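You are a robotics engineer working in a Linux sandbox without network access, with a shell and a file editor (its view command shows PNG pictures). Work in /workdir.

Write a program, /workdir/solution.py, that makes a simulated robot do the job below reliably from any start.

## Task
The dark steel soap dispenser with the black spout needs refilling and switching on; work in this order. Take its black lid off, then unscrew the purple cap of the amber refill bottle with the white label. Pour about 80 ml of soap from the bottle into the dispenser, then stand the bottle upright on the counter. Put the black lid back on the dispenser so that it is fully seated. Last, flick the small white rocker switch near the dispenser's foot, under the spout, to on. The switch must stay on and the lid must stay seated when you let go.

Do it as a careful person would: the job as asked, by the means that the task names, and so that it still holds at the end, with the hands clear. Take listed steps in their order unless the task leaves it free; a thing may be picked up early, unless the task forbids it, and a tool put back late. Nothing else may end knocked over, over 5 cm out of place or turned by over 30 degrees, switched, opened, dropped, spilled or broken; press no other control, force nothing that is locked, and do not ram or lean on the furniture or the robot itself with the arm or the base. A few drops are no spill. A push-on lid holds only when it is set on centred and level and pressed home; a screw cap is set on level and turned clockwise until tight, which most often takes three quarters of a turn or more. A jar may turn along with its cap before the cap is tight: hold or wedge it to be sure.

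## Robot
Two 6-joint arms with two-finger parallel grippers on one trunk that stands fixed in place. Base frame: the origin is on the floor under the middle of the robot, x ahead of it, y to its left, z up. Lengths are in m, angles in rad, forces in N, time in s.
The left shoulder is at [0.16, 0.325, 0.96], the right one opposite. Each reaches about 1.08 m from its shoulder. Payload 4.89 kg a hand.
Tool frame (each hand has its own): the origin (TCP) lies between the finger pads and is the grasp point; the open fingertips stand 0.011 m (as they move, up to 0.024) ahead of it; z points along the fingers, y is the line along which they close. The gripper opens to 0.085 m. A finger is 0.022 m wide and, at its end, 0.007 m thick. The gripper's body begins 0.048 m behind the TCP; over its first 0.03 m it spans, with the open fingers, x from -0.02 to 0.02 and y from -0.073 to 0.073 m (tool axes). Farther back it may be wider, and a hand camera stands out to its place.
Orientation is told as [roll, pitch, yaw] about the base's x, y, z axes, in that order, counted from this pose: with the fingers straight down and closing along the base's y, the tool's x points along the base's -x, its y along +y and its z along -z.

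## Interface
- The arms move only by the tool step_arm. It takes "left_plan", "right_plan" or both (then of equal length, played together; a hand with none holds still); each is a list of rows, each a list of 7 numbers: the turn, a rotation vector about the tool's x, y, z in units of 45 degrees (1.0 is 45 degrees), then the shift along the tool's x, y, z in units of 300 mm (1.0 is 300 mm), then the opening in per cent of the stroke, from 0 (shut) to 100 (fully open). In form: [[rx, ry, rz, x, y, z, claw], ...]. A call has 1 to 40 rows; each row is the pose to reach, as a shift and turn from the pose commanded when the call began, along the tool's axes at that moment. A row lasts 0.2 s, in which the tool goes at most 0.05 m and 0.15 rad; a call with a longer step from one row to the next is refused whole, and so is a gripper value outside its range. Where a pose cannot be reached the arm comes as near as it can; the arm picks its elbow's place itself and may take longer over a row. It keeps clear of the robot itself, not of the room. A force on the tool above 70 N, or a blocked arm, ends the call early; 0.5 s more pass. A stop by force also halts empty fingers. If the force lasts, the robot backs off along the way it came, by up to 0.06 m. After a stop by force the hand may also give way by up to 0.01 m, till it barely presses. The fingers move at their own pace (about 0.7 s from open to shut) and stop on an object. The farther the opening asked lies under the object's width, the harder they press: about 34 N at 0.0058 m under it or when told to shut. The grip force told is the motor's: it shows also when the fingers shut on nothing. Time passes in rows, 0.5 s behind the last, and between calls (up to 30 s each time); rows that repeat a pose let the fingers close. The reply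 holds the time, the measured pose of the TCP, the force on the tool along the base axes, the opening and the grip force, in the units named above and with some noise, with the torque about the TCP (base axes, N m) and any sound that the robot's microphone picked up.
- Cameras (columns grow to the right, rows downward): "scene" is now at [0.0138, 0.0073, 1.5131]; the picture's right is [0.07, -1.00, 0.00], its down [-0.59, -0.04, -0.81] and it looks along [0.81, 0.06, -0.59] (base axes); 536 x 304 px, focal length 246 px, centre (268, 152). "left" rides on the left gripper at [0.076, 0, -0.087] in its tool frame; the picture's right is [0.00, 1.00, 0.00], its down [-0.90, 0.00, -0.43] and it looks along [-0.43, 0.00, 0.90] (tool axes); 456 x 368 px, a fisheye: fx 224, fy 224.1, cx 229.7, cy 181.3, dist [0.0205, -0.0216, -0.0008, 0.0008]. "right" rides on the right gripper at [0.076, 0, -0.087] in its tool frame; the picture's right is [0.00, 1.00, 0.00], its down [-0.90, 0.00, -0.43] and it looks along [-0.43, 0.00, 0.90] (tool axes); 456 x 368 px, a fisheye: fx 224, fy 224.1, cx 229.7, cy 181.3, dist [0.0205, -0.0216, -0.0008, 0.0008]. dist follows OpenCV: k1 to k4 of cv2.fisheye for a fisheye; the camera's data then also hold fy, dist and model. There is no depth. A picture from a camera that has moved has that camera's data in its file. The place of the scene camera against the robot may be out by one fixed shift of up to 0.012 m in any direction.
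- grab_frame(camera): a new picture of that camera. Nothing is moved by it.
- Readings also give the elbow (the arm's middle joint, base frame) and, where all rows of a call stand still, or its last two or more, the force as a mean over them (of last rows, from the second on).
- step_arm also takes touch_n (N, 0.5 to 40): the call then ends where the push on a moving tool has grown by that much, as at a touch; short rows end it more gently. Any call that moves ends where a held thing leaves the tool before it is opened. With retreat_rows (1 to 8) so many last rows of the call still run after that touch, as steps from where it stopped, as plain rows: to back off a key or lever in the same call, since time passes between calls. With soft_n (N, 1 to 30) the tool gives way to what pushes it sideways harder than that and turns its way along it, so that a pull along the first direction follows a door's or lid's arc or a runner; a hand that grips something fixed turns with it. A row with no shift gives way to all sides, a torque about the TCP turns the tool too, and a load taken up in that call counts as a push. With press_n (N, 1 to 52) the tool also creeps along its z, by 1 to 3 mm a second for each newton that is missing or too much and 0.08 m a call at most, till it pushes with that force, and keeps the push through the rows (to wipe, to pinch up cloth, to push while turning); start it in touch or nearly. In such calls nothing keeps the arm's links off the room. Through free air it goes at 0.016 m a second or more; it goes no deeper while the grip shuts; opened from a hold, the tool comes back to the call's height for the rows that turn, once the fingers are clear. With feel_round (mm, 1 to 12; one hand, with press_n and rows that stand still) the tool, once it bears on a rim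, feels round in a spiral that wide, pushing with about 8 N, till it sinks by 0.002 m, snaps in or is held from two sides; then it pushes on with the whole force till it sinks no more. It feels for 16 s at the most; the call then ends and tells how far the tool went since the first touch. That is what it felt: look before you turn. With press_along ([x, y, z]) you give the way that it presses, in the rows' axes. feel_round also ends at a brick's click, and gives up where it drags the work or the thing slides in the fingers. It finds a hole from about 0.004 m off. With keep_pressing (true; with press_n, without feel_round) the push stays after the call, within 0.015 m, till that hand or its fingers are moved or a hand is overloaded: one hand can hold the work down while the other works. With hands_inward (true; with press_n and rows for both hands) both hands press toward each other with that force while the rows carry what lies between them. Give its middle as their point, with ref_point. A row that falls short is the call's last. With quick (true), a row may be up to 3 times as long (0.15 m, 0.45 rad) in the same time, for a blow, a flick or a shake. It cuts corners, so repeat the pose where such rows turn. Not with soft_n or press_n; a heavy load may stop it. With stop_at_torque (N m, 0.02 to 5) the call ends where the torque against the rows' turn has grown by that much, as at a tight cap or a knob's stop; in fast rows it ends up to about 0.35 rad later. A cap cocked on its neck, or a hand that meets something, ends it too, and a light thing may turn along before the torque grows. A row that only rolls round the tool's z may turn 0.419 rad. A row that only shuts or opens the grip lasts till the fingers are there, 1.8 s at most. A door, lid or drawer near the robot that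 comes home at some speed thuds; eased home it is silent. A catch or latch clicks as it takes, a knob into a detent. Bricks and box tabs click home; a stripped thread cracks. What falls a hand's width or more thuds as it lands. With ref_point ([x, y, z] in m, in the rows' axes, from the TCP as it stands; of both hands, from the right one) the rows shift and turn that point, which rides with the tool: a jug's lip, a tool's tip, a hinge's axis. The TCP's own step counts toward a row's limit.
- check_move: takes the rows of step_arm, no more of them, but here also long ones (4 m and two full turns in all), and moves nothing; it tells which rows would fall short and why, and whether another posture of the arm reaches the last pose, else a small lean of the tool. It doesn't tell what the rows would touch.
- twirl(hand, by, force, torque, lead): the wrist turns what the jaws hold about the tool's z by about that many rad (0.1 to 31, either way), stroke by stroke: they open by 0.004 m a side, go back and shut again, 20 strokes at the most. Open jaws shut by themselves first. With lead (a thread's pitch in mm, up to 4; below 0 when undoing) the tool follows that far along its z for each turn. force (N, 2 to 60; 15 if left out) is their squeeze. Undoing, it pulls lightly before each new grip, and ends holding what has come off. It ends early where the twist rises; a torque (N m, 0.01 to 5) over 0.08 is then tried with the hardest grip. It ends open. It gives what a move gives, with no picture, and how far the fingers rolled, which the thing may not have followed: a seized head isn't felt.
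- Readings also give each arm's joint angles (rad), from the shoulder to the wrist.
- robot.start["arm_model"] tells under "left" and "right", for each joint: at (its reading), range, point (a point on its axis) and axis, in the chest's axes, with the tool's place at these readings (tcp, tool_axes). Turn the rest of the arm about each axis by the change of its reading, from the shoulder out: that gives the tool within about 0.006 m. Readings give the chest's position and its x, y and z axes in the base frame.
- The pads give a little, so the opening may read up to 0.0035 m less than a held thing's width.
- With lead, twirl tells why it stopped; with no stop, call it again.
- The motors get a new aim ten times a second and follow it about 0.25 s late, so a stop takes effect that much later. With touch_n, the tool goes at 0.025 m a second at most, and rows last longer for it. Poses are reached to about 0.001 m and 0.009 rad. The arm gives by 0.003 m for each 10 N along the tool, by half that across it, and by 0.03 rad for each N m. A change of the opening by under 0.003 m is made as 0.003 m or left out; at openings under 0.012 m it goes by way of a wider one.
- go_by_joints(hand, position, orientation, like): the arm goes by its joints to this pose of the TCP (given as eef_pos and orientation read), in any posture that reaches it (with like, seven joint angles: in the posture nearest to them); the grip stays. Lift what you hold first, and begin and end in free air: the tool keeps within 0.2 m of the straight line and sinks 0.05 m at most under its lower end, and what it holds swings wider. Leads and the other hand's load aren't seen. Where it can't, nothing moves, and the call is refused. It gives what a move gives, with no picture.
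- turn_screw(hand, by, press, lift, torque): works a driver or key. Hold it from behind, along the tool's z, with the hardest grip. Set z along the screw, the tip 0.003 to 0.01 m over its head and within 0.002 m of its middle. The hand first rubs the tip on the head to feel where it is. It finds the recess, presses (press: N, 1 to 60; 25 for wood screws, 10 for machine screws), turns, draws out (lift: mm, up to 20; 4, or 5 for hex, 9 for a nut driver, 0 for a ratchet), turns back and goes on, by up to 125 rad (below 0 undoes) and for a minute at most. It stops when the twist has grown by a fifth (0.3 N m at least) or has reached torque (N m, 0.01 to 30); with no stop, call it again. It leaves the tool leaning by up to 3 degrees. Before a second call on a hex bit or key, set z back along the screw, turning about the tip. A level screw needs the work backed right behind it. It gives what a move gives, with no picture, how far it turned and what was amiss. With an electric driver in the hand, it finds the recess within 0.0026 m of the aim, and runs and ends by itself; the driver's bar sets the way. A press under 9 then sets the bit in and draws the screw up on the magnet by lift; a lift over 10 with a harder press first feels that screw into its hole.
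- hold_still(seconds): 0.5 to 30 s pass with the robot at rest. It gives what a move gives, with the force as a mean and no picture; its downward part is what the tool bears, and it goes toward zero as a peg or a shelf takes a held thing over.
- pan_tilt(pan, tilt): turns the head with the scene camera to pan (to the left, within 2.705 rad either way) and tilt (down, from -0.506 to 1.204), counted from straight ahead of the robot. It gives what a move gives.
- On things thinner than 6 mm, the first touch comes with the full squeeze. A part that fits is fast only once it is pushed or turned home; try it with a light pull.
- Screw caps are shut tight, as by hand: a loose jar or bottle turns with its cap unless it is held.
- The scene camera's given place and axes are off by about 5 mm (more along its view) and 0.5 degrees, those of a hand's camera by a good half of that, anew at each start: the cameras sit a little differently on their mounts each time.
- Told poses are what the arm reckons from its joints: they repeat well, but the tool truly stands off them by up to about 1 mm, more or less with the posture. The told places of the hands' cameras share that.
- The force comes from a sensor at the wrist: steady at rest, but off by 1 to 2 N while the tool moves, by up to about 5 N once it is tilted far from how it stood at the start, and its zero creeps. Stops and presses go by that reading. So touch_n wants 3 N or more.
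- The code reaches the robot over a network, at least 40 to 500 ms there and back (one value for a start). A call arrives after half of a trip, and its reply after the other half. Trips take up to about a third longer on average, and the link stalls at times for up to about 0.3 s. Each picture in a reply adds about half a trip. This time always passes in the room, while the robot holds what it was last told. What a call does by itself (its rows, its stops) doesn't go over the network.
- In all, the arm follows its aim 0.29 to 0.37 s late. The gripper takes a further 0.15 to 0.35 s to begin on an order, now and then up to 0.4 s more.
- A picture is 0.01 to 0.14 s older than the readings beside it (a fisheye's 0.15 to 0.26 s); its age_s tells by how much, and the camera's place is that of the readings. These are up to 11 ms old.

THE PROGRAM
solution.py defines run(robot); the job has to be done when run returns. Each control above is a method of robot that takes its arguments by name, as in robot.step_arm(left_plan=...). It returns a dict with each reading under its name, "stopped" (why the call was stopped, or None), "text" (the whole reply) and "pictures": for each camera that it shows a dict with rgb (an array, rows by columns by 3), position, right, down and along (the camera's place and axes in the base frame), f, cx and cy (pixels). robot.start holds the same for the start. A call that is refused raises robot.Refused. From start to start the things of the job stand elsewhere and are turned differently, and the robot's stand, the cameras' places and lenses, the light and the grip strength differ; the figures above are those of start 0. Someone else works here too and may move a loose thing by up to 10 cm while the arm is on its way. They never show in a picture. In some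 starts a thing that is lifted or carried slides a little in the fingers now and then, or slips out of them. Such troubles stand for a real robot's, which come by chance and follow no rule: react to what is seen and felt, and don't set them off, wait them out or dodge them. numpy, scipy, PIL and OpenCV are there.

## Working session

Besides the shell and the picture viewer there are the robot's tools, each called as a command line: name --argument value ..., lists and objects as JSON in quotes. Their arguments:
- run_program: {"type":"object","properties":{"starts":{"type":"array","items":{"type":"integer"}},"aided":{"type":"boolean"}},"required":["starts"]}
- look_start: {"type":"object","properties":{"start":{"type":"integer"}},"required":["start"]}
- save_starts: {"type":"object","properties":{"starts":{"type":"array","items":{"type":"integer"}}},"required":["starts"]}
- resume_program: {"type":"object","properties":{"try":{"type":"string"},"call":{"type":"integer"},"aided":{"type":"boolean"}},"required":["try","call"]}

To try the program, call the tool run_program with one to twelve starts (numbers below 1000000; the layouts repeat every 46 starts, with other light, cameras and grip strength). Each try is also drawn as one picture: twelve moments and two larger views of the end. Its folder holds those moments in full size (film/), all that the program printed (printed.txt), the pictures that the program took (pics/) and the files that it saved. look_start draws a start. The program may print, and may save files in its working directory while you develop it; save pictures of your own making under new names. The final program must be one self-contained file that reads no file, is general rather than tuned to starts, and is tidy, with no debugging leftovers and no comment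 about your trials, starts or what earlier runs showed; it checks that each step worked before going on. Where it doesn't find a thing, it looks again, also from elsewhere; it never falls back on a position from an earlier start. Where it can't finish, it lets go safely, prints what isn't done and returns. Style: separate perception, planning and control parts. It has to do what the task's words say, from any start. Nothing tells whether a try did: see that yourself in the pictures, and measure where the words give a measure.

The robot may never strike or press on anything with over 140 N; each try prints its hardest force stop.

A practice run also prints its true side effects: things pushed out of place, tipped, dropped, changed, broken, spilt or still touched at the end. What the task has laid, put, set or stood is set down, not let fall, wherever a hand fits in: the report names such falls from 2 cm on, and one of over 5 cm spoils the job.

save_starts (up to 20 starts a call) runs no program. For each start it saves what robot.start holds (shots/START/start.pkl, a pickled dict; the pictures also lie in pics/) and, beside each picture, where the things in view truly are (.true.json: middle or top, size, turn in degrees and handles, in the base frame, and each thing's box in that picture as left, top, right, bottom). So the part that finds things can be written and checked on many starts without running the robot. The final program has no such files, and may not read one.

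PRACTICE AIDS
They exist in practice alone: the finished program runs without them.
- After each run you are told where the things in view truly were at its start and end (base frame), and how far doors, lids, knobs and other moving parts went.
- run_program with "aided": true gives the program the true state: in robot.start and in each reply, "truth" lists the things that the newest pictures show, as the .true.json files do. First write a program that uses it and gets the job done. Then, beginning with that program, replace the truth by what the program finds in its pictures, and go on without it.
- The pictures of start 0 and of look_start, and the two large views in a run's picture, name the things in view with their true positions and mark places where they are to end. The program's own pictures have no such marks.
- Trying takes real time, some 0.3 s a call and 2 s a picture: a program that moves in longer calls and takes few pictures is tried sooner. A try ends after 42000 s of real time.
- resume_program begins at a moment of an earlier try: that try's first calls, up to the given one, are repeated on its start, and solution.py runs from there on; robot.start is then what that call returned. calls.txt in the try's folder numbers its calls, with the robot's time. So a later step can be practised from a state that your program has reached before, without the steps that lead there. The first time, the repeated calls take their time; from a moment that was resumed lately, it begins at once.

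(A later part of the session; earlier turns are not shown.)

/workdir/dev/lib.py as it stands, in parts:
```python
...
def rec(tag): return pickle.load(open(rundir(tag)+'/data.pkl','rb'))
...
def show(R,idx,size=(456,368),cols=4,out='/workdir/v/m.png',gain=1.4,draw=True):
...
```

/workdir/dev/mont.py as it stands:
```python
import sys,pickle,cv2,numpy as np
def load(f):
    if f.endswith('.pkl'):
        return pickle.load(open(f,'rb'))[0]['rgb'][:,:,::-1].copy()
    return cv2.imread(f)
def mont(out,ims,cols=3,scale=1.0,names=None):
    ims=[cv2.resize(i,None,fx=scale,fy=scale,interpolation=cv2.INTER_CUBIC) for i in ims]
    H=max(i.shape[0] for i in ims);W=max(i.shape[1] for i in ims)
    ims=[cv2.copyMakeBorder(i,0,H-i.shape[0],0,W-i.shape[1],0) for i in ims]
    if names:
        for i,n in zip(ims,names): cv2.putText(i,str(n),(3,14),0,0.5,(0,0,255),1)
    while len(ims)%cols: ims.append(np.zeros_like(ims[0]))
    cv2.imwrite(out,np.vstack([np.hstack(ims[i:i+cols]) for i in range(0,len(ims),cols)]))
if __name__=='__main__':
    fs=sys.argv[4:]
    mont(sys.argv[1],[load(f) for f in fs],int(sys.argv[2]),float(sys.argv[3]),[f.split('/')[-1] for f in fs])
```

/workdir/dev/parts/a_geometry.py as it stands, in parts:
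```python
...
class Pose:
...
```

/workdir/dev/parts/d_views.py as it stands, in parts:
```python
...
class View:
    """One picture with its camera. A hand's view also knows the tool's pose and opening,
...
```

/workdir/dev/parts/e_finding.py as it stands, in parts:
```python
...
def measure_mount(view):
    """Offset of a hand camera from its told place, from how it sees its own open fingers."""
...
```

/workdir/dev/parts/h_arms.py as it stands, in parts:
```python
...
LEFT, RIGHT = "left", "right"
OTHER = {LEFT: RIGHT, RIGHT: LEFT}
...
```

run_program --starts '[6,3,4,7,11,12,14,15]' --aided true

```text
start 6: the program ran to its end; ended at 448 s after 252 calls; force stops 0; side effects: none; picture: runs/026_start6/film.png
truly, at the start (base frame, m): sensor soap dispenser middle [0.854, 0.026, 0.961], turned 32.0 degrees; soap refill bottle middle [0.701, -0.107, 0.974], turned -4.0 degrees; counter top [1.03, -0.33, 0.875], turned -180.0 degrees; bottle cap middle [0.701, -0.107, 1.068], turned -4.0 degrees
truly, at the end (base frame, m): sensor soap dispenser middle [0.854, 0.028, 0.961], turned 32.0 degrees; soap refill bottle middle [0.841, -0.208, 0.974], turned -23.0 degrees; counter top [1.03, -0.33, 0.875], turned -180.0 degrees; dispenser lid middle [0.834, 0.06, 1.032], turned -148.0 degrees; water jug middle [0.832, 0.478, 0.945], turned 20.0 degrees; bottle cap middle [0.702, 0.134, 0.883], turned -28.0 degrees
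truly, parts that move: makeup chest top drawer slides from 0 (shut) to 360 (open) mm: 0 at the start, 0 to 0 on the way, 0 at the end; roller switch turns from -9 (shut) to 9 (open) degrees: -9 at the start, -9 to -9 on the way, -9 at the end; care chest top drawer slides from 0 (shut) to 360 (open) mm: 0 at the start, 0 to 0 on the way, 0 at the end; cleaner button slides from 0 (shut) to 3 (open) mm: -0 at the start, -0 to -0 on the way, -0 at the end; dispenser switch turns from -9 (shut) to 9 (open) degrees: -9 at the start, -9 to 9 on the way, 9 at the end; makeup chest middle drawer slides from 0 (shut) to 360 (open) mm: 0 at the start, 0 to 0 on the way, 0 at the end; care chest middle drawer slides from 0 (shut) to 360 (open) mm: 0 at the start, 0 to 0 on the way, 0 at the end; roller set lid turns from 0 (shut) to 100 (open) degrees: -0 at the start, -0 to -0 on the way, -0 at the end

start 3: the program ran to its end; ended at 263 s after 148 calls; force stops 0; side effects: none; picture: runs/026_start3/film.png
truly, at the start (base frame, m): sensor soap dispenser middle [0.786, 0.146, 0.961], turned -47.0 degrees; soap refill bottle middle [0.899, -0.265, 0.974], turned 177.0 degrees; counter top [1.08, -0.38, 0.875], turned 180.0 degrees; dispenser lid middle [0.813, 0.172, 1.032], turned -47.0 degrees
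truly, at the end (base frame, m): sensor soap dispenser middle [0.787, 0.148, 0.961], turned -53.0 degrees; soap refill bottle middle [0.902, -0.27, 0.974], turned 174.0 degrees; counter top [1.08, -0.38, 0.875], turned 180.0 degrees; dispenser switch middle [0.783, 0.145, 0.905], turned to -9.0 degrees (shut -9.0, open 9.0); bottle cap middle [0.902, -0.27, 1.068], turned 174.0 degrees; dispenser lid middle [0.77, 0.288, 0.882], turned -5.0 degrees; water jug middle [0.882, 0.428, 0.945], turned 20.0 degrees
truly, parts that move: care chest top drawer slides from 0 (shut) to 360 (open) mm: 0 at the start, 0 to 0 on the way, 0 at the end; care chest middle drawer slides from 0 (shut) to 360 (open) mm: 0 at the start, 0 to 0 on the way, 0 at the end; dispenser switch turns from -9 (shut) to 9 (open) degrees: -9 at the start, -9 to -9 on the way, -9 at the end; flosser dial turns from 0 (shut) to 160 (open) degrees: 0 at the start, 0 to 0 on the way, 0 at the end; hair dryer switch slides from 0 (shut) to 22 (open) mm: 0 at the start, 0 to 0 on the way, 0 at the end; makeup chest top drawer slides from 0 (shut) to 360 (open) mm: 0 at the start, 0 to 0 on the way, 0 at the end; makeup chest middle drawer slides from 0 (shut) to 360 (open) mm: 0 at the start, 0 to 0 on the way, 0 at the end; roller switch turns from -9 (shut) to 9 (open) degrees: -9 at the start, -9 to -9 on the way, -9 at the end
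Stopped: there is no place for the bottle. Not done: unscrew the cap; pour the soap and stand the bottle on the counter; put the lid back on; flick the switch on; leave the dispenser where it stood, with the hands clear.

start 4: the program ran to its end; ended at 430 s after 263 calls; force stops 0; side effects: none; picture: runs/026_start4/film.png
truly, at the start (base frame, m): sensor soap dispenser middle [0.828, 0.075, 0.961], turned -116.0 degrees; soap refill bottle middle [0.74, -0.281, 0.974], turned 176.0 degrees; counter top [0.98, -0.38, 0.875], turned -180.0 degrees
truly, at the end (base frame, m): sensor soap dispenser middle [0.852, 0.122, 0.961], turned -162.0 degrees; soap refill bottle middle [0.737, -0.281, 0.974], turned 176.0 degrees; counter top [0.98, -0.38, 0.875], turned -180.0 degrees; dispenser switch middle [0.85, 0.127, 0.905], turned to -9.0 degrees (shut -9.0, open 9.0); water jug middle [0.782, 0.428, 0.945], turned 20.0 degrees
truly, parts that move: care chest top drawer slides from 0 (shut) to 360 (open) mm: 0 at the start, 0 to 0 on the way, 0 at the end; roller set lid turns from 0 (shut) to 100 (open) degrees: -0 at the start, -0 to -0 on the way, -0 at the end; dispenser switch turns from -9 (shut) to 9 (open) degrees: -9 at the start, -9 to -9 on the way, -9 at the end; jet button slides from 0 (shut) to 3 (open) mm: -0 at the start, -0 to -0 on the way, -0 at the end; roller switch turns from -9 (shut) to 9 (open) degrees: -9 at the start, -9 to -9 on the way, -9 at the end; hair dryer switch slides from 0 (shut) to 22 (open) mm: 0 at the start, 0 to 0 on the way, 0 at the end; makeup chest top drawer slides from 0 (shut) to 360 (open) mm: 0 at the start, 0 to 0 on the way, 0 at the end; makeup chest middle drawer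 slides from 0 (shut) to 360 (open) mm: 0 at the start, 0 to 0 on the way, 0 at the end
Stopped: there is no room to reach the lid. Not done: put the lid back on; flick the switch on; leave the dispenser where it stood, with the hands clear.

start 7: the program ran to its end; ended at 352 s after 192 calls; force stops 0; side effects: none; picture: runs/026_start7/film.png
truly, at the start (base frame, m): sensor soap dispenser middle [0.667, 0.189, 0.961], turned -109.0 degrees; soap refill bottle middle [0.819, -0.258, 0.974], turned -134.0 degrees; dispenser lid middle [0.703, 0.176, 1.032], turned -109.0 degrees
truly, at the end (base frame, m): sensor soap dispenser middle [0.67, 0.188, 0.961], turned -111.0 degrees; soap refill bottle middle [0.817, -0.255, 0.974], turned -132.0 degrees; counter top [0.98, -0.33, 0.875], turned -180.0 degrees; dispenser lid middle [0.705, 0.174, 1.032], turned -111.0 degrees; water jug middle [0.782, 0.478, 0.945], turned 20.0 degrees
truly, parts that move: dispenser switch turns from -9 (shut) to 9 (open) degrees: -9 at the start, -9 to 9 on the way, 9 at the end; care chest top drawer slides from 0 (shut) to 360 (open) mm: 0 at the start, 0 to 0 on the way, 0 at the end; care chest middle drawer slides from 0 (shut) to 360 (open) mm: 0 at the start, 0 to 0 on the way, 0 at the end; flosser dial turns from 0 (shut) to 160 (open) degrees: 0 at the start, 0 to 0 on the way, 0 at the end; makeup chest top drawer slides from 0 (shut) to 360 (open) mm: 0 at the start, 0 to 0 on the way, 0 at the end; makeup chest middle drawer slides from 0 (shut) to 360 (open) mm: 0 at the start, 0 to 0 on the way, 0 at the end; cleaner button slides from 0 (shut) to 3 (open) mm: -0 at the start, -0 to -0 on the way, -0 at the end; roller switch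 turns from -9 (shut) to 9 (open) degrees: -9 at the start, -9 to -9 on the way, -9 at the end

start 11: the program ran to its end; ended at 410 s after 190 calls; force stops 0; side effects: none; picture: runs/026_start11/film.png
truly, at the start (base frame, m): sensor soap dispenser middle [0.794, 0.13, 0.961], turned -84.0 degrees; soap refill bottle middle [0.845, -0.215, 0.974], turned -154.0 degrees; counter top [1.03, -0.33, 0.875], turned -180.0 degrees
truly, at the end (base frame, m): sensor soap dispenser middle [0.799, 0.13, 0.961], turned -86.0 degrees; soap refill bottle middle [0.891, -0.216, 0.974], turned -151.0 degrees; counter top [1.03, -0.33, 0.875], turned -180.0 degrees; dispenser lid middle [0.836, 0.133, 1.032], turned -87.0 degrees; bottle cap middle [0.701, 0.262, 0.883], turned -155.0 degrees; water jug middle [0.832, 0.478, 0.945], turned 20.0 degrees
truly, parts that move: care chest top drawer slides from 0 (shut) to 360 (open) mm: 0 at the start, 0 to 0 on the way, 0 at the end; makeup chest top drawer slides from 0 (shut) to 360 (open) mm: 0 at the start, 0 to 0 on the way, 0 at the end; dispenser switch turns from -9 (shut) to 9 (open) degrees: -9 at the start, -9 to 9 on the way, 9 at the end; roller switch turns from -9 (shut) to 9 (open) degrees: -9 at the start, -9 to -9 on the way, -9 at the end; care chest middle drawer slides from 0 (shut) to 360 (open) mm: 0 at the start, 0 to 0 on the way, 0 at the end; hair dryer switch slides from 0 (shut) to 22 (open) mm: 0 at the start, 0 to 0 on the way, 0 at the end; flosser dial turns from 0 (shut) to 160 (open) degrees: 0 at the start, 0 to 0 on the way, 0 at the end; makeup chest middle drawer slides from 0 (shut) to 360 (open) mm: 0 at the start, 0 to 0 on the way, 0 at the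 end

start 12: the program ran to its end; ended at 626 s after 305 calls; force stops 0; side effects: none; picture: runs/026_start12/film.png
truly, at the start (base frame, m): sensor soap dispenser middle [0.899, 0.144, 0.961], turned 53.0 degrees; soap refill bottle middle [0.76, -0.254, 0.974], turned 169.0 degrees; counter top [1.08, -0.33, 0.875], turned 180.0 degrees; bottle cap middle [0.76, -0.254, 1.068], turned 169.0 degrees
truly, at the end (base frame, m): sensor soap dispenser middle [0.893, 0.138, 0.961], turned 38.0 degrees; soap refill bottle middle [0.822, -0.376, 0.974], turned 166.0 degrees; counter top [1.08, -0.33, 0.875], turned 180.0 degrees; dispenser lid middle [0.87, 0.168, 1.032], turned 36.0 degrees; bottle cap middle [0.777, 0.245, 0.883], turned 136.0 degrees; water jug middle [0.882, 0.478, 0.945], turned 20.0 degrees
truly, parts that move: care chest top drawer slides from 0 (shut) to 360 (open) mm: 0 at the start, 0 to 0 on the way, 0 at the end; care chest middle drawer slides from 0 (shut) to 360 (open) mm: 0 at the start, 0 to 0 on the way, 0 at the end; flosser dial turns from 0 (shut) to 160 (open) degrees: 0 at the start, 0 to 0 on the way, 0 at the end; roller switch turns from -9 (shut) to 9 (open) degrees: -9 at the start, -9 to -9 on the way, -9 at the end; hair dryer switch slides from 0 (shut) to 22 (open) mm: 0 at the start, 0 to 0 on the way, 0 at the end; makeup chest top drawer slides from 0 (shut) to 360 (open) mm: 0 at the start, 0 to 0 on the way, 0 at the end; makeup chest middle drawer slides from 0 (shut) to 360 (open) mm: 0 at the start, 0 to 0 on the way, 0 at the end; dispenser switch turns from -9 (shut) to 9 (open) degrees: -9 at the start, -9 to -9 on the way, -9 at the end
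Stopped: the right hand was stopped: stopped in row 5 (right hand): the force on the tool changed by as much as was asked; the commanded pose now lies on the row's line, as far along as the tool got. Not done: flick the switch on; leave the dispenser where it stood, with the hands clear.

start 14: the program ran to its end; ended at 365 s after 173 calls; force stops 0; side effects: none; picture: runs/026_start14/film.png
truly, at the start (base frame, m): sensor soap dispenser middle [0.81, 0.156, 0.961], turned -10.0 degrees; soap refill bottle middle [0.731, -0.314, 0.974], turned 160.0 degrees; counter top [1.03, -0.33, 0.875], turned -180.0 degrees
truly, at the end (base frame, m): sensor soap dispenser middle [0.811, 0.158, 0.961], turned -10.0 degrees; soap refill bottle middle [0.731, -0.315, 0.974], turned 166.0 degrees; counter top [1.03, -0.33, 0.875], turned -180.0 degrees; dispenser lid middle [0.817, 0.195, 1.032], turned -10.0 degrees; bottle cap middle [0.711, 0.267, 0.883], turned 147.0 degrees; water jug middle [0.832, 0.478, 0.945], turned 20.0 degrees
truly, parts that move: care chest top drawer slides from 0 (shut) to 360 (open) mm: 0 at the start, 0 to 0 on the way, 0 at the end; care chest middle drawer slides from 0 (shut) to 360 (open) mm: 0 at the start, 0 to 0 on the way, 0 at the end; dispenser switch turns from -9 (shut) to 9 (open) degrees: -9 at the start, -9 to 9 on the way, 9 at the end; hair dryer switch slides from 0 (shut) to 22 (open) mm: 0 at the start, 0 to 0 on the way, 0 at the end; flosser dial turns from 0 (shut) to 160 (open) degrees: 0 at the start, 0 to 0 on the way, 0 at the end; makeup chest top drawer slides from 0 (shut) to 360 (open) mm: 0 at the start, 0 to 0 on the way, 0 at the end; makeup chest middle drawer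 slides from 0 (shut) to 360 (open) mm: 0 at the start, 0 to 0 on the way, 0 at the end; roller switch turns from -9 (shut) to 9 (open) degrees: -9 at the start, -9 to -9 on the way, -9 at the end

start 15: the program ran to its end; ended at 404 s after 262 calls; force stops 0; side effects: none; picture: runs/026_start15/film.png
truly, at the start (base frame, m): sensor soap dispenser middle [0.832, 0.134, 0.961], turned -170.0 degrees; soap refill bottle middle [0.719, -0.389, 0.974], turned -133.0 degrees; counter top [1.03, -0.38, 0.875], turned 180.0 degrees; bottle cap middle [0.719, -0.389, 1.068], turned -133.0 degrees
truly, at the end (base frame, m): sensor soap dispenser middle [0.833, 0.133, 0.961], turned -171.0 degrees; soap refill bottle middle [0.723, -0.387, 0.974], turned -132.0 degrees; counter top [1.03, -0.38, 0.875], turned 180.0 degrees; bottle cap middle [0.723, -0.387, 1.068], turned -132.0 degrees; water jug middle [0.832, 0.428, 0.945], turned 20.0 degrees
truly, parts that move: care chest top drawer slides from 0 (shut) to 360 (open) mm: 0 at the start, 0 to 0 on the way, 0 at the end; care chest middle drawer slides from 0 (shut) to 360 (open) mm: 0 at the start, 0 to 0 on the way, 0 at the end; roller switch turns from -9 (shut) to 9 (open) degrees: -9 at the start, -9 to -9 on the way, -9 at the end; hair dryer switch slides from 0 (shut) to 22 (open) mm: 0 at the start, 0 to 0 on the way, 0 at the end; jet button slides from 0 (shut) to 3 (open) mm: -0 at the start, -0 to -0 on the way, -0 at the end; dispenser switch turns from -9 (shut) to 9 (open) degrees: -9 at the start, -9 to -9 on the way, -9 at the end; flosser dial turns from 0 (shut) to 160 (open) degrees: 0 at the start, 0 to 0 on the way, 0 at the end; makeup chest top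 drawer slides from 0 (shut) to 360 (open) mm: 0 at the start, 0 to 0 on the way, 0 at the end
Stopped: the soap's level does not show. Not done: unscrew the cap; pour the soap and stand the bottle on the counter; put the lid back on; flick the switch on; leave the dispenser where it stood, with the hands clear.
```

```bash
cd /workdir/dev; ./lg.sh 026
```

```text
#### 026_start11
|find_t@0|take_l@12|unscre@46 gauge 33.4 10.2 v19
[62 122] load bottle v24 s 0.29 sh 0.51 w 0.0616 err [1.6, 0.5, 6.6] yaw lean 0.1 seat [-100.1, 0.0, 8.6]
[67 128] about bottle left v25 0.47 -> 0.47 [-5.0, -1.0, 0.0]|pour_s@84
[88 194] load bottle v36 s 0.17 sh 0.26 w 0.0616 err [0.7, 0.9, 6.4] yaw lean 0.3 seat [-100.1, 0.0, 8.6] tipped 121.5 gauge 1.0 0.0 v50|seat_l@123
[140 305] track dispenser left v59 s 0.35 sh 1.00 err [-0.2, 0.6, 0.2] yaw 1.0 lean 0.0 2.7s
[145 312] track dispenser left v63 s 0.32 sh 1.00 err [-0.3, 0.7, 0.2] yaw 0.7 lean 0.0 2.6s snap|switch@163 click poke 68.0 10 0.0 True|put_di@186
#### 026_start12
|find_t@0|take_l@12
[14 32] track dispenser right v5 s 0.69 sh 1.00 err [-1.8, -3.8, -1.7] yaw -0.3 lean 0.0
[16 34] track dispenser right v6 s 0.74 sh 1.00 err [-2.0, -3.9, -0.5] yaw -0.2 lean 0.0
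[18 38] track dispenser right v7 s 0.66 sh 1.00 err [-1.7, -3.6, -0.5] yaw -0.3 lean 0.0
[20 42] track dispenser right v8 s 0.54 sh 0.68 err [-1.6, -3.5, -0.5] yaw -0.3 lean 0.0|unscre@42 gauge 33.1 15.9 v17|pour_s@76 tipped 122.7 gauge 1.0 0.0 v41|seat_l@108
[125 286] track dispenser left v50 s 0.23 sh 1.00 err [1.1, 0.1, -1.1] yaw 0.7 lean 0.0 2.6s snap|switch@146 carried disp to [0.0, -0.0, 0.0] -15.0
[165 354] track dispenser right v61 s 0.67 sh 0.78 err [0.7, -3.6, -1.1] yaw 0.1 lean 0.0
[167 357] track dispenser right v62 s 0.70 sh 0.59 err [0.9, -3.3, -1.1] yaw 0.1 lean 0.0
[168 360] SETBACK the right hand was stopped: stopped in row 5 (right hand): the force on the tool changed by as much as was asked; the commanded pose
[181 392] find dispenser True s 0.71 err [-0.1, -0.9, -1.1] yaw 0.7 lean 0.0
[184 392] find bottle True s 0.71 err [-1.4, -1.6, -1.1] yaw lean 0.0
[190 400] find cap True s 0.89 err [1.5, -1.1, -1.1] yaw lean 0.0
[190 400] recovered|switch@190
[207 432] track dispenser right v78 s 0.67 sh 0.78 err [0.5, -3.4, -1.0] yaw -0.9 lean 0.0 poke -78.0 10 0.0 False
[217 452] SETBACK the right hand was stopped: stopped in row 2 (right hand): the force on the tool changed by as much as was asked; the commanded pose
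[230 485] find dispenser True s 0.70 err [-0.5, 0.2, -1.0] yaw 0.3 lean 0.0
[233 485] find bottle True s 0.70 err [-1.3, -1.7, -1.0] yaw lean 0.0
[239 493] find cap True s 0.87 err [1.4, -0.9, -1.0] yaw lean 0.0
[239 493] recovered|switch@239
[254 523] track dispenser right v95 s 0.66 sh 0.78 err [0.8, -4.1, -0.9] yaw -0.5 lean 0.0
[256 525] track dispenser right v96 s 0.68 sh 0.58 err [0.8, -4.1, -0.8] yaw -0.5 lean 0.0
[257 528] SETBACK the right hand was stopped: stopped in row 5 (right hand): the force on the tool changed by as much as was asked; the commanded pose
[270 561] find dispenser True s 0.71 err [-0.3, -0.3, -0.8] yaw 0.0 lean 0.0
[273 561] find bottle True s 0.71 err [-1.4, -2.0, -0.8] yaw lean 0.0
[279 570] find cap True s 0.91 err [1.4, -0.9, -0.8] yaw lean 0.0
[279 570] recovered|switch@279
[295 600] track dispenser right v112 s 0.67 sh 0.78 err [0.8, -3.3, -0.8] yaw -0.6 lean 0.0
[297 603] track dispenser right v113 s 0.69 sh 0.59 err [0.8, -3.3, -0.8] yaw -0.6 lean 0.0
[300 609] SETBACK the right hand was stopped: stopped in row 5 (right hand): the force on the tool changed by as much as was asked; the commanded pose
#### 026_start14
|find_t@0|take_l@12|unscre@42 gauge 33.1 8.5 v17|pour_s@76 tipped 122.9 gauge 14.8 1.1 v42|seat_l@111
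[128 285] track dispenser left v51 s 0.30 sh 1.00 err [-0.6, 0.5, -1.3] yaw 0.5 lean 0.0 2.6s snap|switch@147 click poke -68.0 10 0.0 True|put_di@169
#### 026_start15
|find_t@0|take_l@12
[34 60] load lid v13 s 0.79 sh 0.87 w 0.0669 err [0.2, 1.7, -3.8] yaw -0.1 lean 0.1 seat [-6.8, 0.4, 28.3]
[35 60] load lid v14 s 0.80 sh 0.88 w 0.0669 err [0.2, 1.7, -3.8] yaw -0.1 lean 0.1 seat [-6.8, 0.4, 28.3]
[37 66] load lid v15 s 0.56 sh 0.87 w 0.0669 err [-0.9, 0.9, -3.2] yaw -0.2 lean 0.2 seat [-6.8, 0.4, 28.3]|unscre@44 gauge 0.0 0.0 v21
[66 120] SETBACK there is no room to turn the bottle ['unscrew_cap', 'gauge_full_bottle']
[78 140] find dispenser True s 0.71 err [-1.7, 1.7, -0.3] yaw -0.6 lean 0.0
[81 140] find bottle True s 0.71 err [0.9, 1.3, -0.3] yaw lean 0.0
[87 147] find lid True s 0.71 err [-3.2, 0.8, -0.3] yaw -178.2 lean 0.0
[87 147] recovered|unscre@87 gauge 0.0 0.0 v41
[109 182] SETBACK there is no room to turn the bottle ['unscrew_cap', 'gauge_full_bottle']
[121 201] find dispenser True s 0.72 err [-1.6, 2.0, -0.3] yaw -0.5 lean 0.0
[124 201] find bottle True s 0.72 err [0.3, 1.6, -0.3] yaw lean 0.0
[130 207] find lid True s 0.68 err [-2.5, 1.3, -0.3] yaw -5.3 lean 0.0
[130 207] recovered|unscre@130 gauge 0.0 0.0 v61
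[152 242] SETBACK there is no room to turn the bottle ['unscrew_cap', 'gauge_full_bottle']
[164 261] find dispenser True s 0.70 err [-1.7, 2.1, -0.3] yaw -0.5 lean 0.0
[167 261] find bottle True s 0.70 err [1.0, 0.6, -0.3] yaw lean 0.0
[173 268] find lid True s 0.71 err [-2.5, 0.8, -0.3] yaw -5.8 lean 0.0
[173 268] recovered|unscre@173 gauge 0.0 0.0 v81 gauge 0.0 0.0 v92 gauge 0.0 0.0 v103
[260 400] SETBACK the soap's level does not show ['unscrew_cap', 'gauge_full_bottle']
#### 026_start3
|find_t@0|take_l@12|unscre@40 gauge 33.4 11.8 v16
[52 107] SETBACK there is no place for the bottle ['unscrew_cap', 'move_bottle']
[64 131] find dispenser True s 0.65 err [-0.7, -0.9, -0.2] yaw 1.0 lean 0.0
[67 131] find bottle True s 0.65 err [2.6, -1.1, -0.2] yaw lean 0.0
[73 140] find lid True s 0.63 err [-0.9, -1.2, -0.2] yaw 178.7 lean 0.0
[73 140] recovered|unscre@73
[83 157] SETBACK there is no place for the bottle ['unscrew_cap', 'move_bottle']
[95 181] find dispenser True s 0.64 err [0.0, -0.8, -0.2] yaw 1.1 lean 0.0
[98 181] find bottle True s 0.64 err [3.3, -0.5, -0.2] yaw lean 0.0
[104 190] find lid True s 0.64 err [-0.9, -1.1, -0.2] yaw 177.8 lean 0.0
[104 190] recovered|unscre@104
[114 206] SETBACK there is no place for the bottle ['unscrew_cap', 'move_bottle']
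[126 229] find dispenser True s 0.65 err [-0.4, -0.9, -0.2] yaw 1.0 lean 0.0
[129 229] find bottle True s 0.65 err [3.3, -0.7, -0.2] yaw lean 0.0
[135 238] find lid True s 0.64 err [-0.9, -1.4, -0.2] yaw 179.3 lean 0.0
[135 238] recovered|unscre@135
[145 255] SETBACK there is no place for the bottle ['unscrew_cap', 'move_bottle']
#### 026_start4
|find_t@0|take_l@12 carried disp to [1.0, 29.0, 0.0] -45.0
[73 110] load lid v25 s 0.80 sh 0.87 w 0.0672 err [-1.2, -0.0, -4.0] yaw -0.5 lean 0.1 seat [-7.9, 0.3, 27.5]
[74 110] load lid v26 s 0.82 sh 0.87 w 0.0672 err [-1.2, -0.0, -4.0] yaw -0.5 lean 0.1 seat [-7.9, 0.3, 27.5]|unscre@83 gauge 34.3 10.6 v30
[100 156] SETBACK there is no room to reach the bottle ['unscrew_cap', 'approach']
[112 177] find dispenser True s 0.68 err [-2.6, -1.0, 0.8] yaw -1.1 lean 0.0
[118 184] find bottle True s 0.81 err [-0.2, -1.6, 0.8] yaw lean 0.0
[124 189] find lid True s 0.70 err [-2.8, -0.7, 0.8] yaw -179.5 lean 0.0
[124 189] recovered|unscre@124
[144 238] moved bottle cap [1.0, -1.0, 22.0] 170.0 170.0|pour_s@151 tipped 118.8 gauge 16.3 0.3 v71|seat_l@186
[186 325] SETBACK there is no room to reach the lid ['seat_lid', 'grasp', 'approach']
[196 339] find dispenser True s 0.67 err [-2.9, -0.9, 0.8] yaw -1.2 lean 0.0
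[202 348] find bottle True s 0.80 err [-1.3, -0.7, 0.8] yaw lean 0.0
[208 353] find lid True s 0.74 err [-3.8, -1.2, 0.8] yaw -1.0 lean 0.0
[214 359] find cap True s 0.81 err [-2.0, -1.2, 0.8] yaw lean 0.0
[214 359] recovered|seat_l@214
[223 371] SETBACK there is no room to reach the lid ['seat_lid', 'grasp', 'approach']
[234 392] find dispenser True s 0.65 err [-3.4, -0.4, 0.8] yaw -1.1 lean 0.0
[240 400] find bottle True s 0.82 err [-1.8, -1.0, 0.8] yaw lean 0.0
[246 406] find lid True s 0.71 err [-2.5, -0.9, 0.8] yaw -2.2 lean 0.0
[252 412] find cap True s 0.81 err [-2.0, -0.7, 0.8] yaw lean 0.0
[252 412] recovered|seat_l@252
[261 423] SETBACK there is no room to reach the lid ['seat_lid', 'grasp', 'approach']
#### 026_start6
|find_t@0|take_l@12
[37 59] track dispenser right v14 s 0.36 sh 0.64 err [-0.3, -0.6, 0.4] yaw 0.9 lean 0.0|unscre@61 gauge 33.3 6.8 v26
[86 146] SETBACK there is no room to reach the bottle ['unscrew_cap', 'approach']
[98 167] find dispenser True s 0.71 err [-1.0, 0.5, 0.4] yaw 0.1 lean 0.0
[104 174] find bottle True s 0.83 err [-0.3, 0.3, 0.4] yaw lean 0.0
[110 180] find lid True s 0.78 err [-1.4, 0.4, 0.4] yaw -179.6 lean 0.0
[110 180] recovered|unscre@110|pour_s@142 tipped 122.0 gauge 20.0 0.4 v71|seat_l@179
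[199 356] track dispenser left v82 s 0.22 sh 1.00 err [0.9, -1.0, 0.3] yaw -0.9 lean 0.0 2.6s snap|switch@216 poke -68.0 10 0.0 False click poke -68.0 20 0.0 True|put_di@248
#### 026_start7
|find_t@0|take_l@12
[14 28] track dispenser right v5 s 0.70 sh 1.00 err [-1.1, -4.1, -0.7] yaw -0.5 lean 0.0
[16 30] track dispenser right v6 s 0.66 sh 1.00 err [-0.6, -3.6, -0.1] yaw 0.5 lean 0.0
[18 34] track dispenser right v7 s 0.54 sh 0.99 err [0.2, -3.5, -0.1] yaw 0.5 lean 0.0
[20 37] track dispenser right v8 s 0.51 sh 0.59 err [0.2, -3.6, -0.1] yaw 0.5 lean 0.0|unscre@44 gauge 32.9 4.6 v22
[77 131] track bottle left v31 s 0.34 sh 0.43 err [-1.4, -0.3, -1.8] yaw lean 0.0
[81 134] about bottle left v32 0.41 -> 0.41 [-3.0, -0.0, -0.0]
[81 134] track bottle left v34 s 0.23 sh 0.43 err [-4.2, -0.3, -1.8] yaw lean 0.0|pour_s@94 tipped 123.4 gauge 14.7 0.1 v54|seat_l@133 snap|switch@167 click poke 68.0 10 0.0 True|put_di@188
```

```bash
cd /workdir/dev; cat > /tmp/a.py <<'E'
exec(open('/workdir/dev/lib.py').read())
V=[]
for tag,idx in (('026_start11',(24,36)),('026_start7',(31,32)),('026_start15',(13,16,87,98)),):
    R=rec(tag)
    for i in idx:
        e=R['views'][i]
        if not e.get('tags'): e['tags']=R['views'][i+2].get('tags',[])
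        V.append(e)
show(dict(views=V),range(8),cols=4,size=(340,274))
for n in (6,3,4,7,11,12,14,15):
    R=rec(f'026_start{n}'); T=R['views'][12]['truth']
    ms={h:[measure_mount(View(e['pic'],Pose(*e['tool']),e['width']))*1000 for e in R['views'][:9] if e['camera']==h][:4] for h in OTHER}
    print(n,T['dispenser lid']['size'],'R',(R['states'][0][2]['mounts'][RIGHT]*1000).round(1),np.round(ms[RIGHT],1).tolist(),'| L',(R['states'][0][2]['mounts'][LEFT]*1000).round(1),np.round(ms[LEFT],1).tolist())
E
python3 /tmp/a.py
```

```text
6 [0.07, 0.056, 0.014] R [-1.1  1.4  1.7] [[-1.9, 2.0, 1.3], [-1.9, 2.1, 0.9], [-1.8, 2.2, 1.1], [-1.7, 2.2, 1.0]] | L [-3.4  1.7  3.8] [[-2.8, 1.9, 4.2], [-3.3, 1.9, 3.9]]
3 [0.07, 0.056, 0.014] R [ 3.   3.7 -2.3] [[2.8, 1.4, -2.8], [3.3, 1.5, -2.3], [3.1, 1.3, -2.8], [2.9, 1.2, -3.0]] | L [-0.5  1.8  4.4] [[-0.6, 1.7, 4.9], [-0.4, 1.7, 4.6], [-0.0, 2.2, 3.7]]
4 [0.07, 0.056, 0.014] R [ 3.4 -0.1  4.7] [[2.3, -1.1, 3.8], [2.3, -1.0, 4.6]] | L [-1.3  3.3 -1. ] [[-1.2, 3.4, -0.9], [-1.3, 3.4, -1.0], [-1.2, 3.1, -1.0], [-1.5, 3.0, -0.9]]
7 [0.07, 0.056, 0.014] R [-0.1 -0.3 -0.8] [[0.4, -1.8, -0.1], [0.5, -1.6, -0.2], [0.6, -1.9, 0.3], [0.5, -1.7, 0.1]] | L [-4.2  0.9  3.3] [[-4.3, 1.0, 3.1], [-4.1, 1.3, 3.4]]
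11 [0.07, 0.056, 0.014] R [ 4.1 -2.8 -1.2] [[2.9, -4.3, -1.5], [2.8, -4.3, -1.4], [3.1, -5.0, -1.1], [3.2, -4.8, -0.4]] | L [-2.1  1.   1.6] [[-2.2, 1.0, 1.6], [-1.8, 1.3, 1.7]]
12 [0.07, 0.056, 0.014] R [-2.6  1.  -0.8] [[-1.6, -0.9, -0.1], [-1.8, -0.1, -0.4], [-1.7, -0.3, 0.2], [-1.9, -0.2, 0.1]] | L [-3.7 -1.8  5.9] [[-3.3, -1.6, 6.1], [-3.7, -1.7, 5.8]]
14 [0.07, 0.056, 0.014] R [-0.3  0.8  0.2] [[0.9, 1.3, -0.1], [0.8, 1.5, 0.7], [0.7, 1.5, 0.5], [0.5, 1.7, 0.4]] | L [-1.5 -2.3 -1.7] [[-1.2, -2.5, -1.6], [-1.0, -2.5, -1.8]]
15 [0.07, 0.056, 0.014] R [-0.4 -1.4 -0.3] [[-0.5, -2.0, -0.5], [-0.9, -1.5, -0.1], [-0.6, -1.8, -0.5], [-1.1, -1.7, -0.2]] | L [ 1.7  2.  -0.8] [[2.0, 2.7, -1.1], [1.7, 2.3, -0.7]]
```

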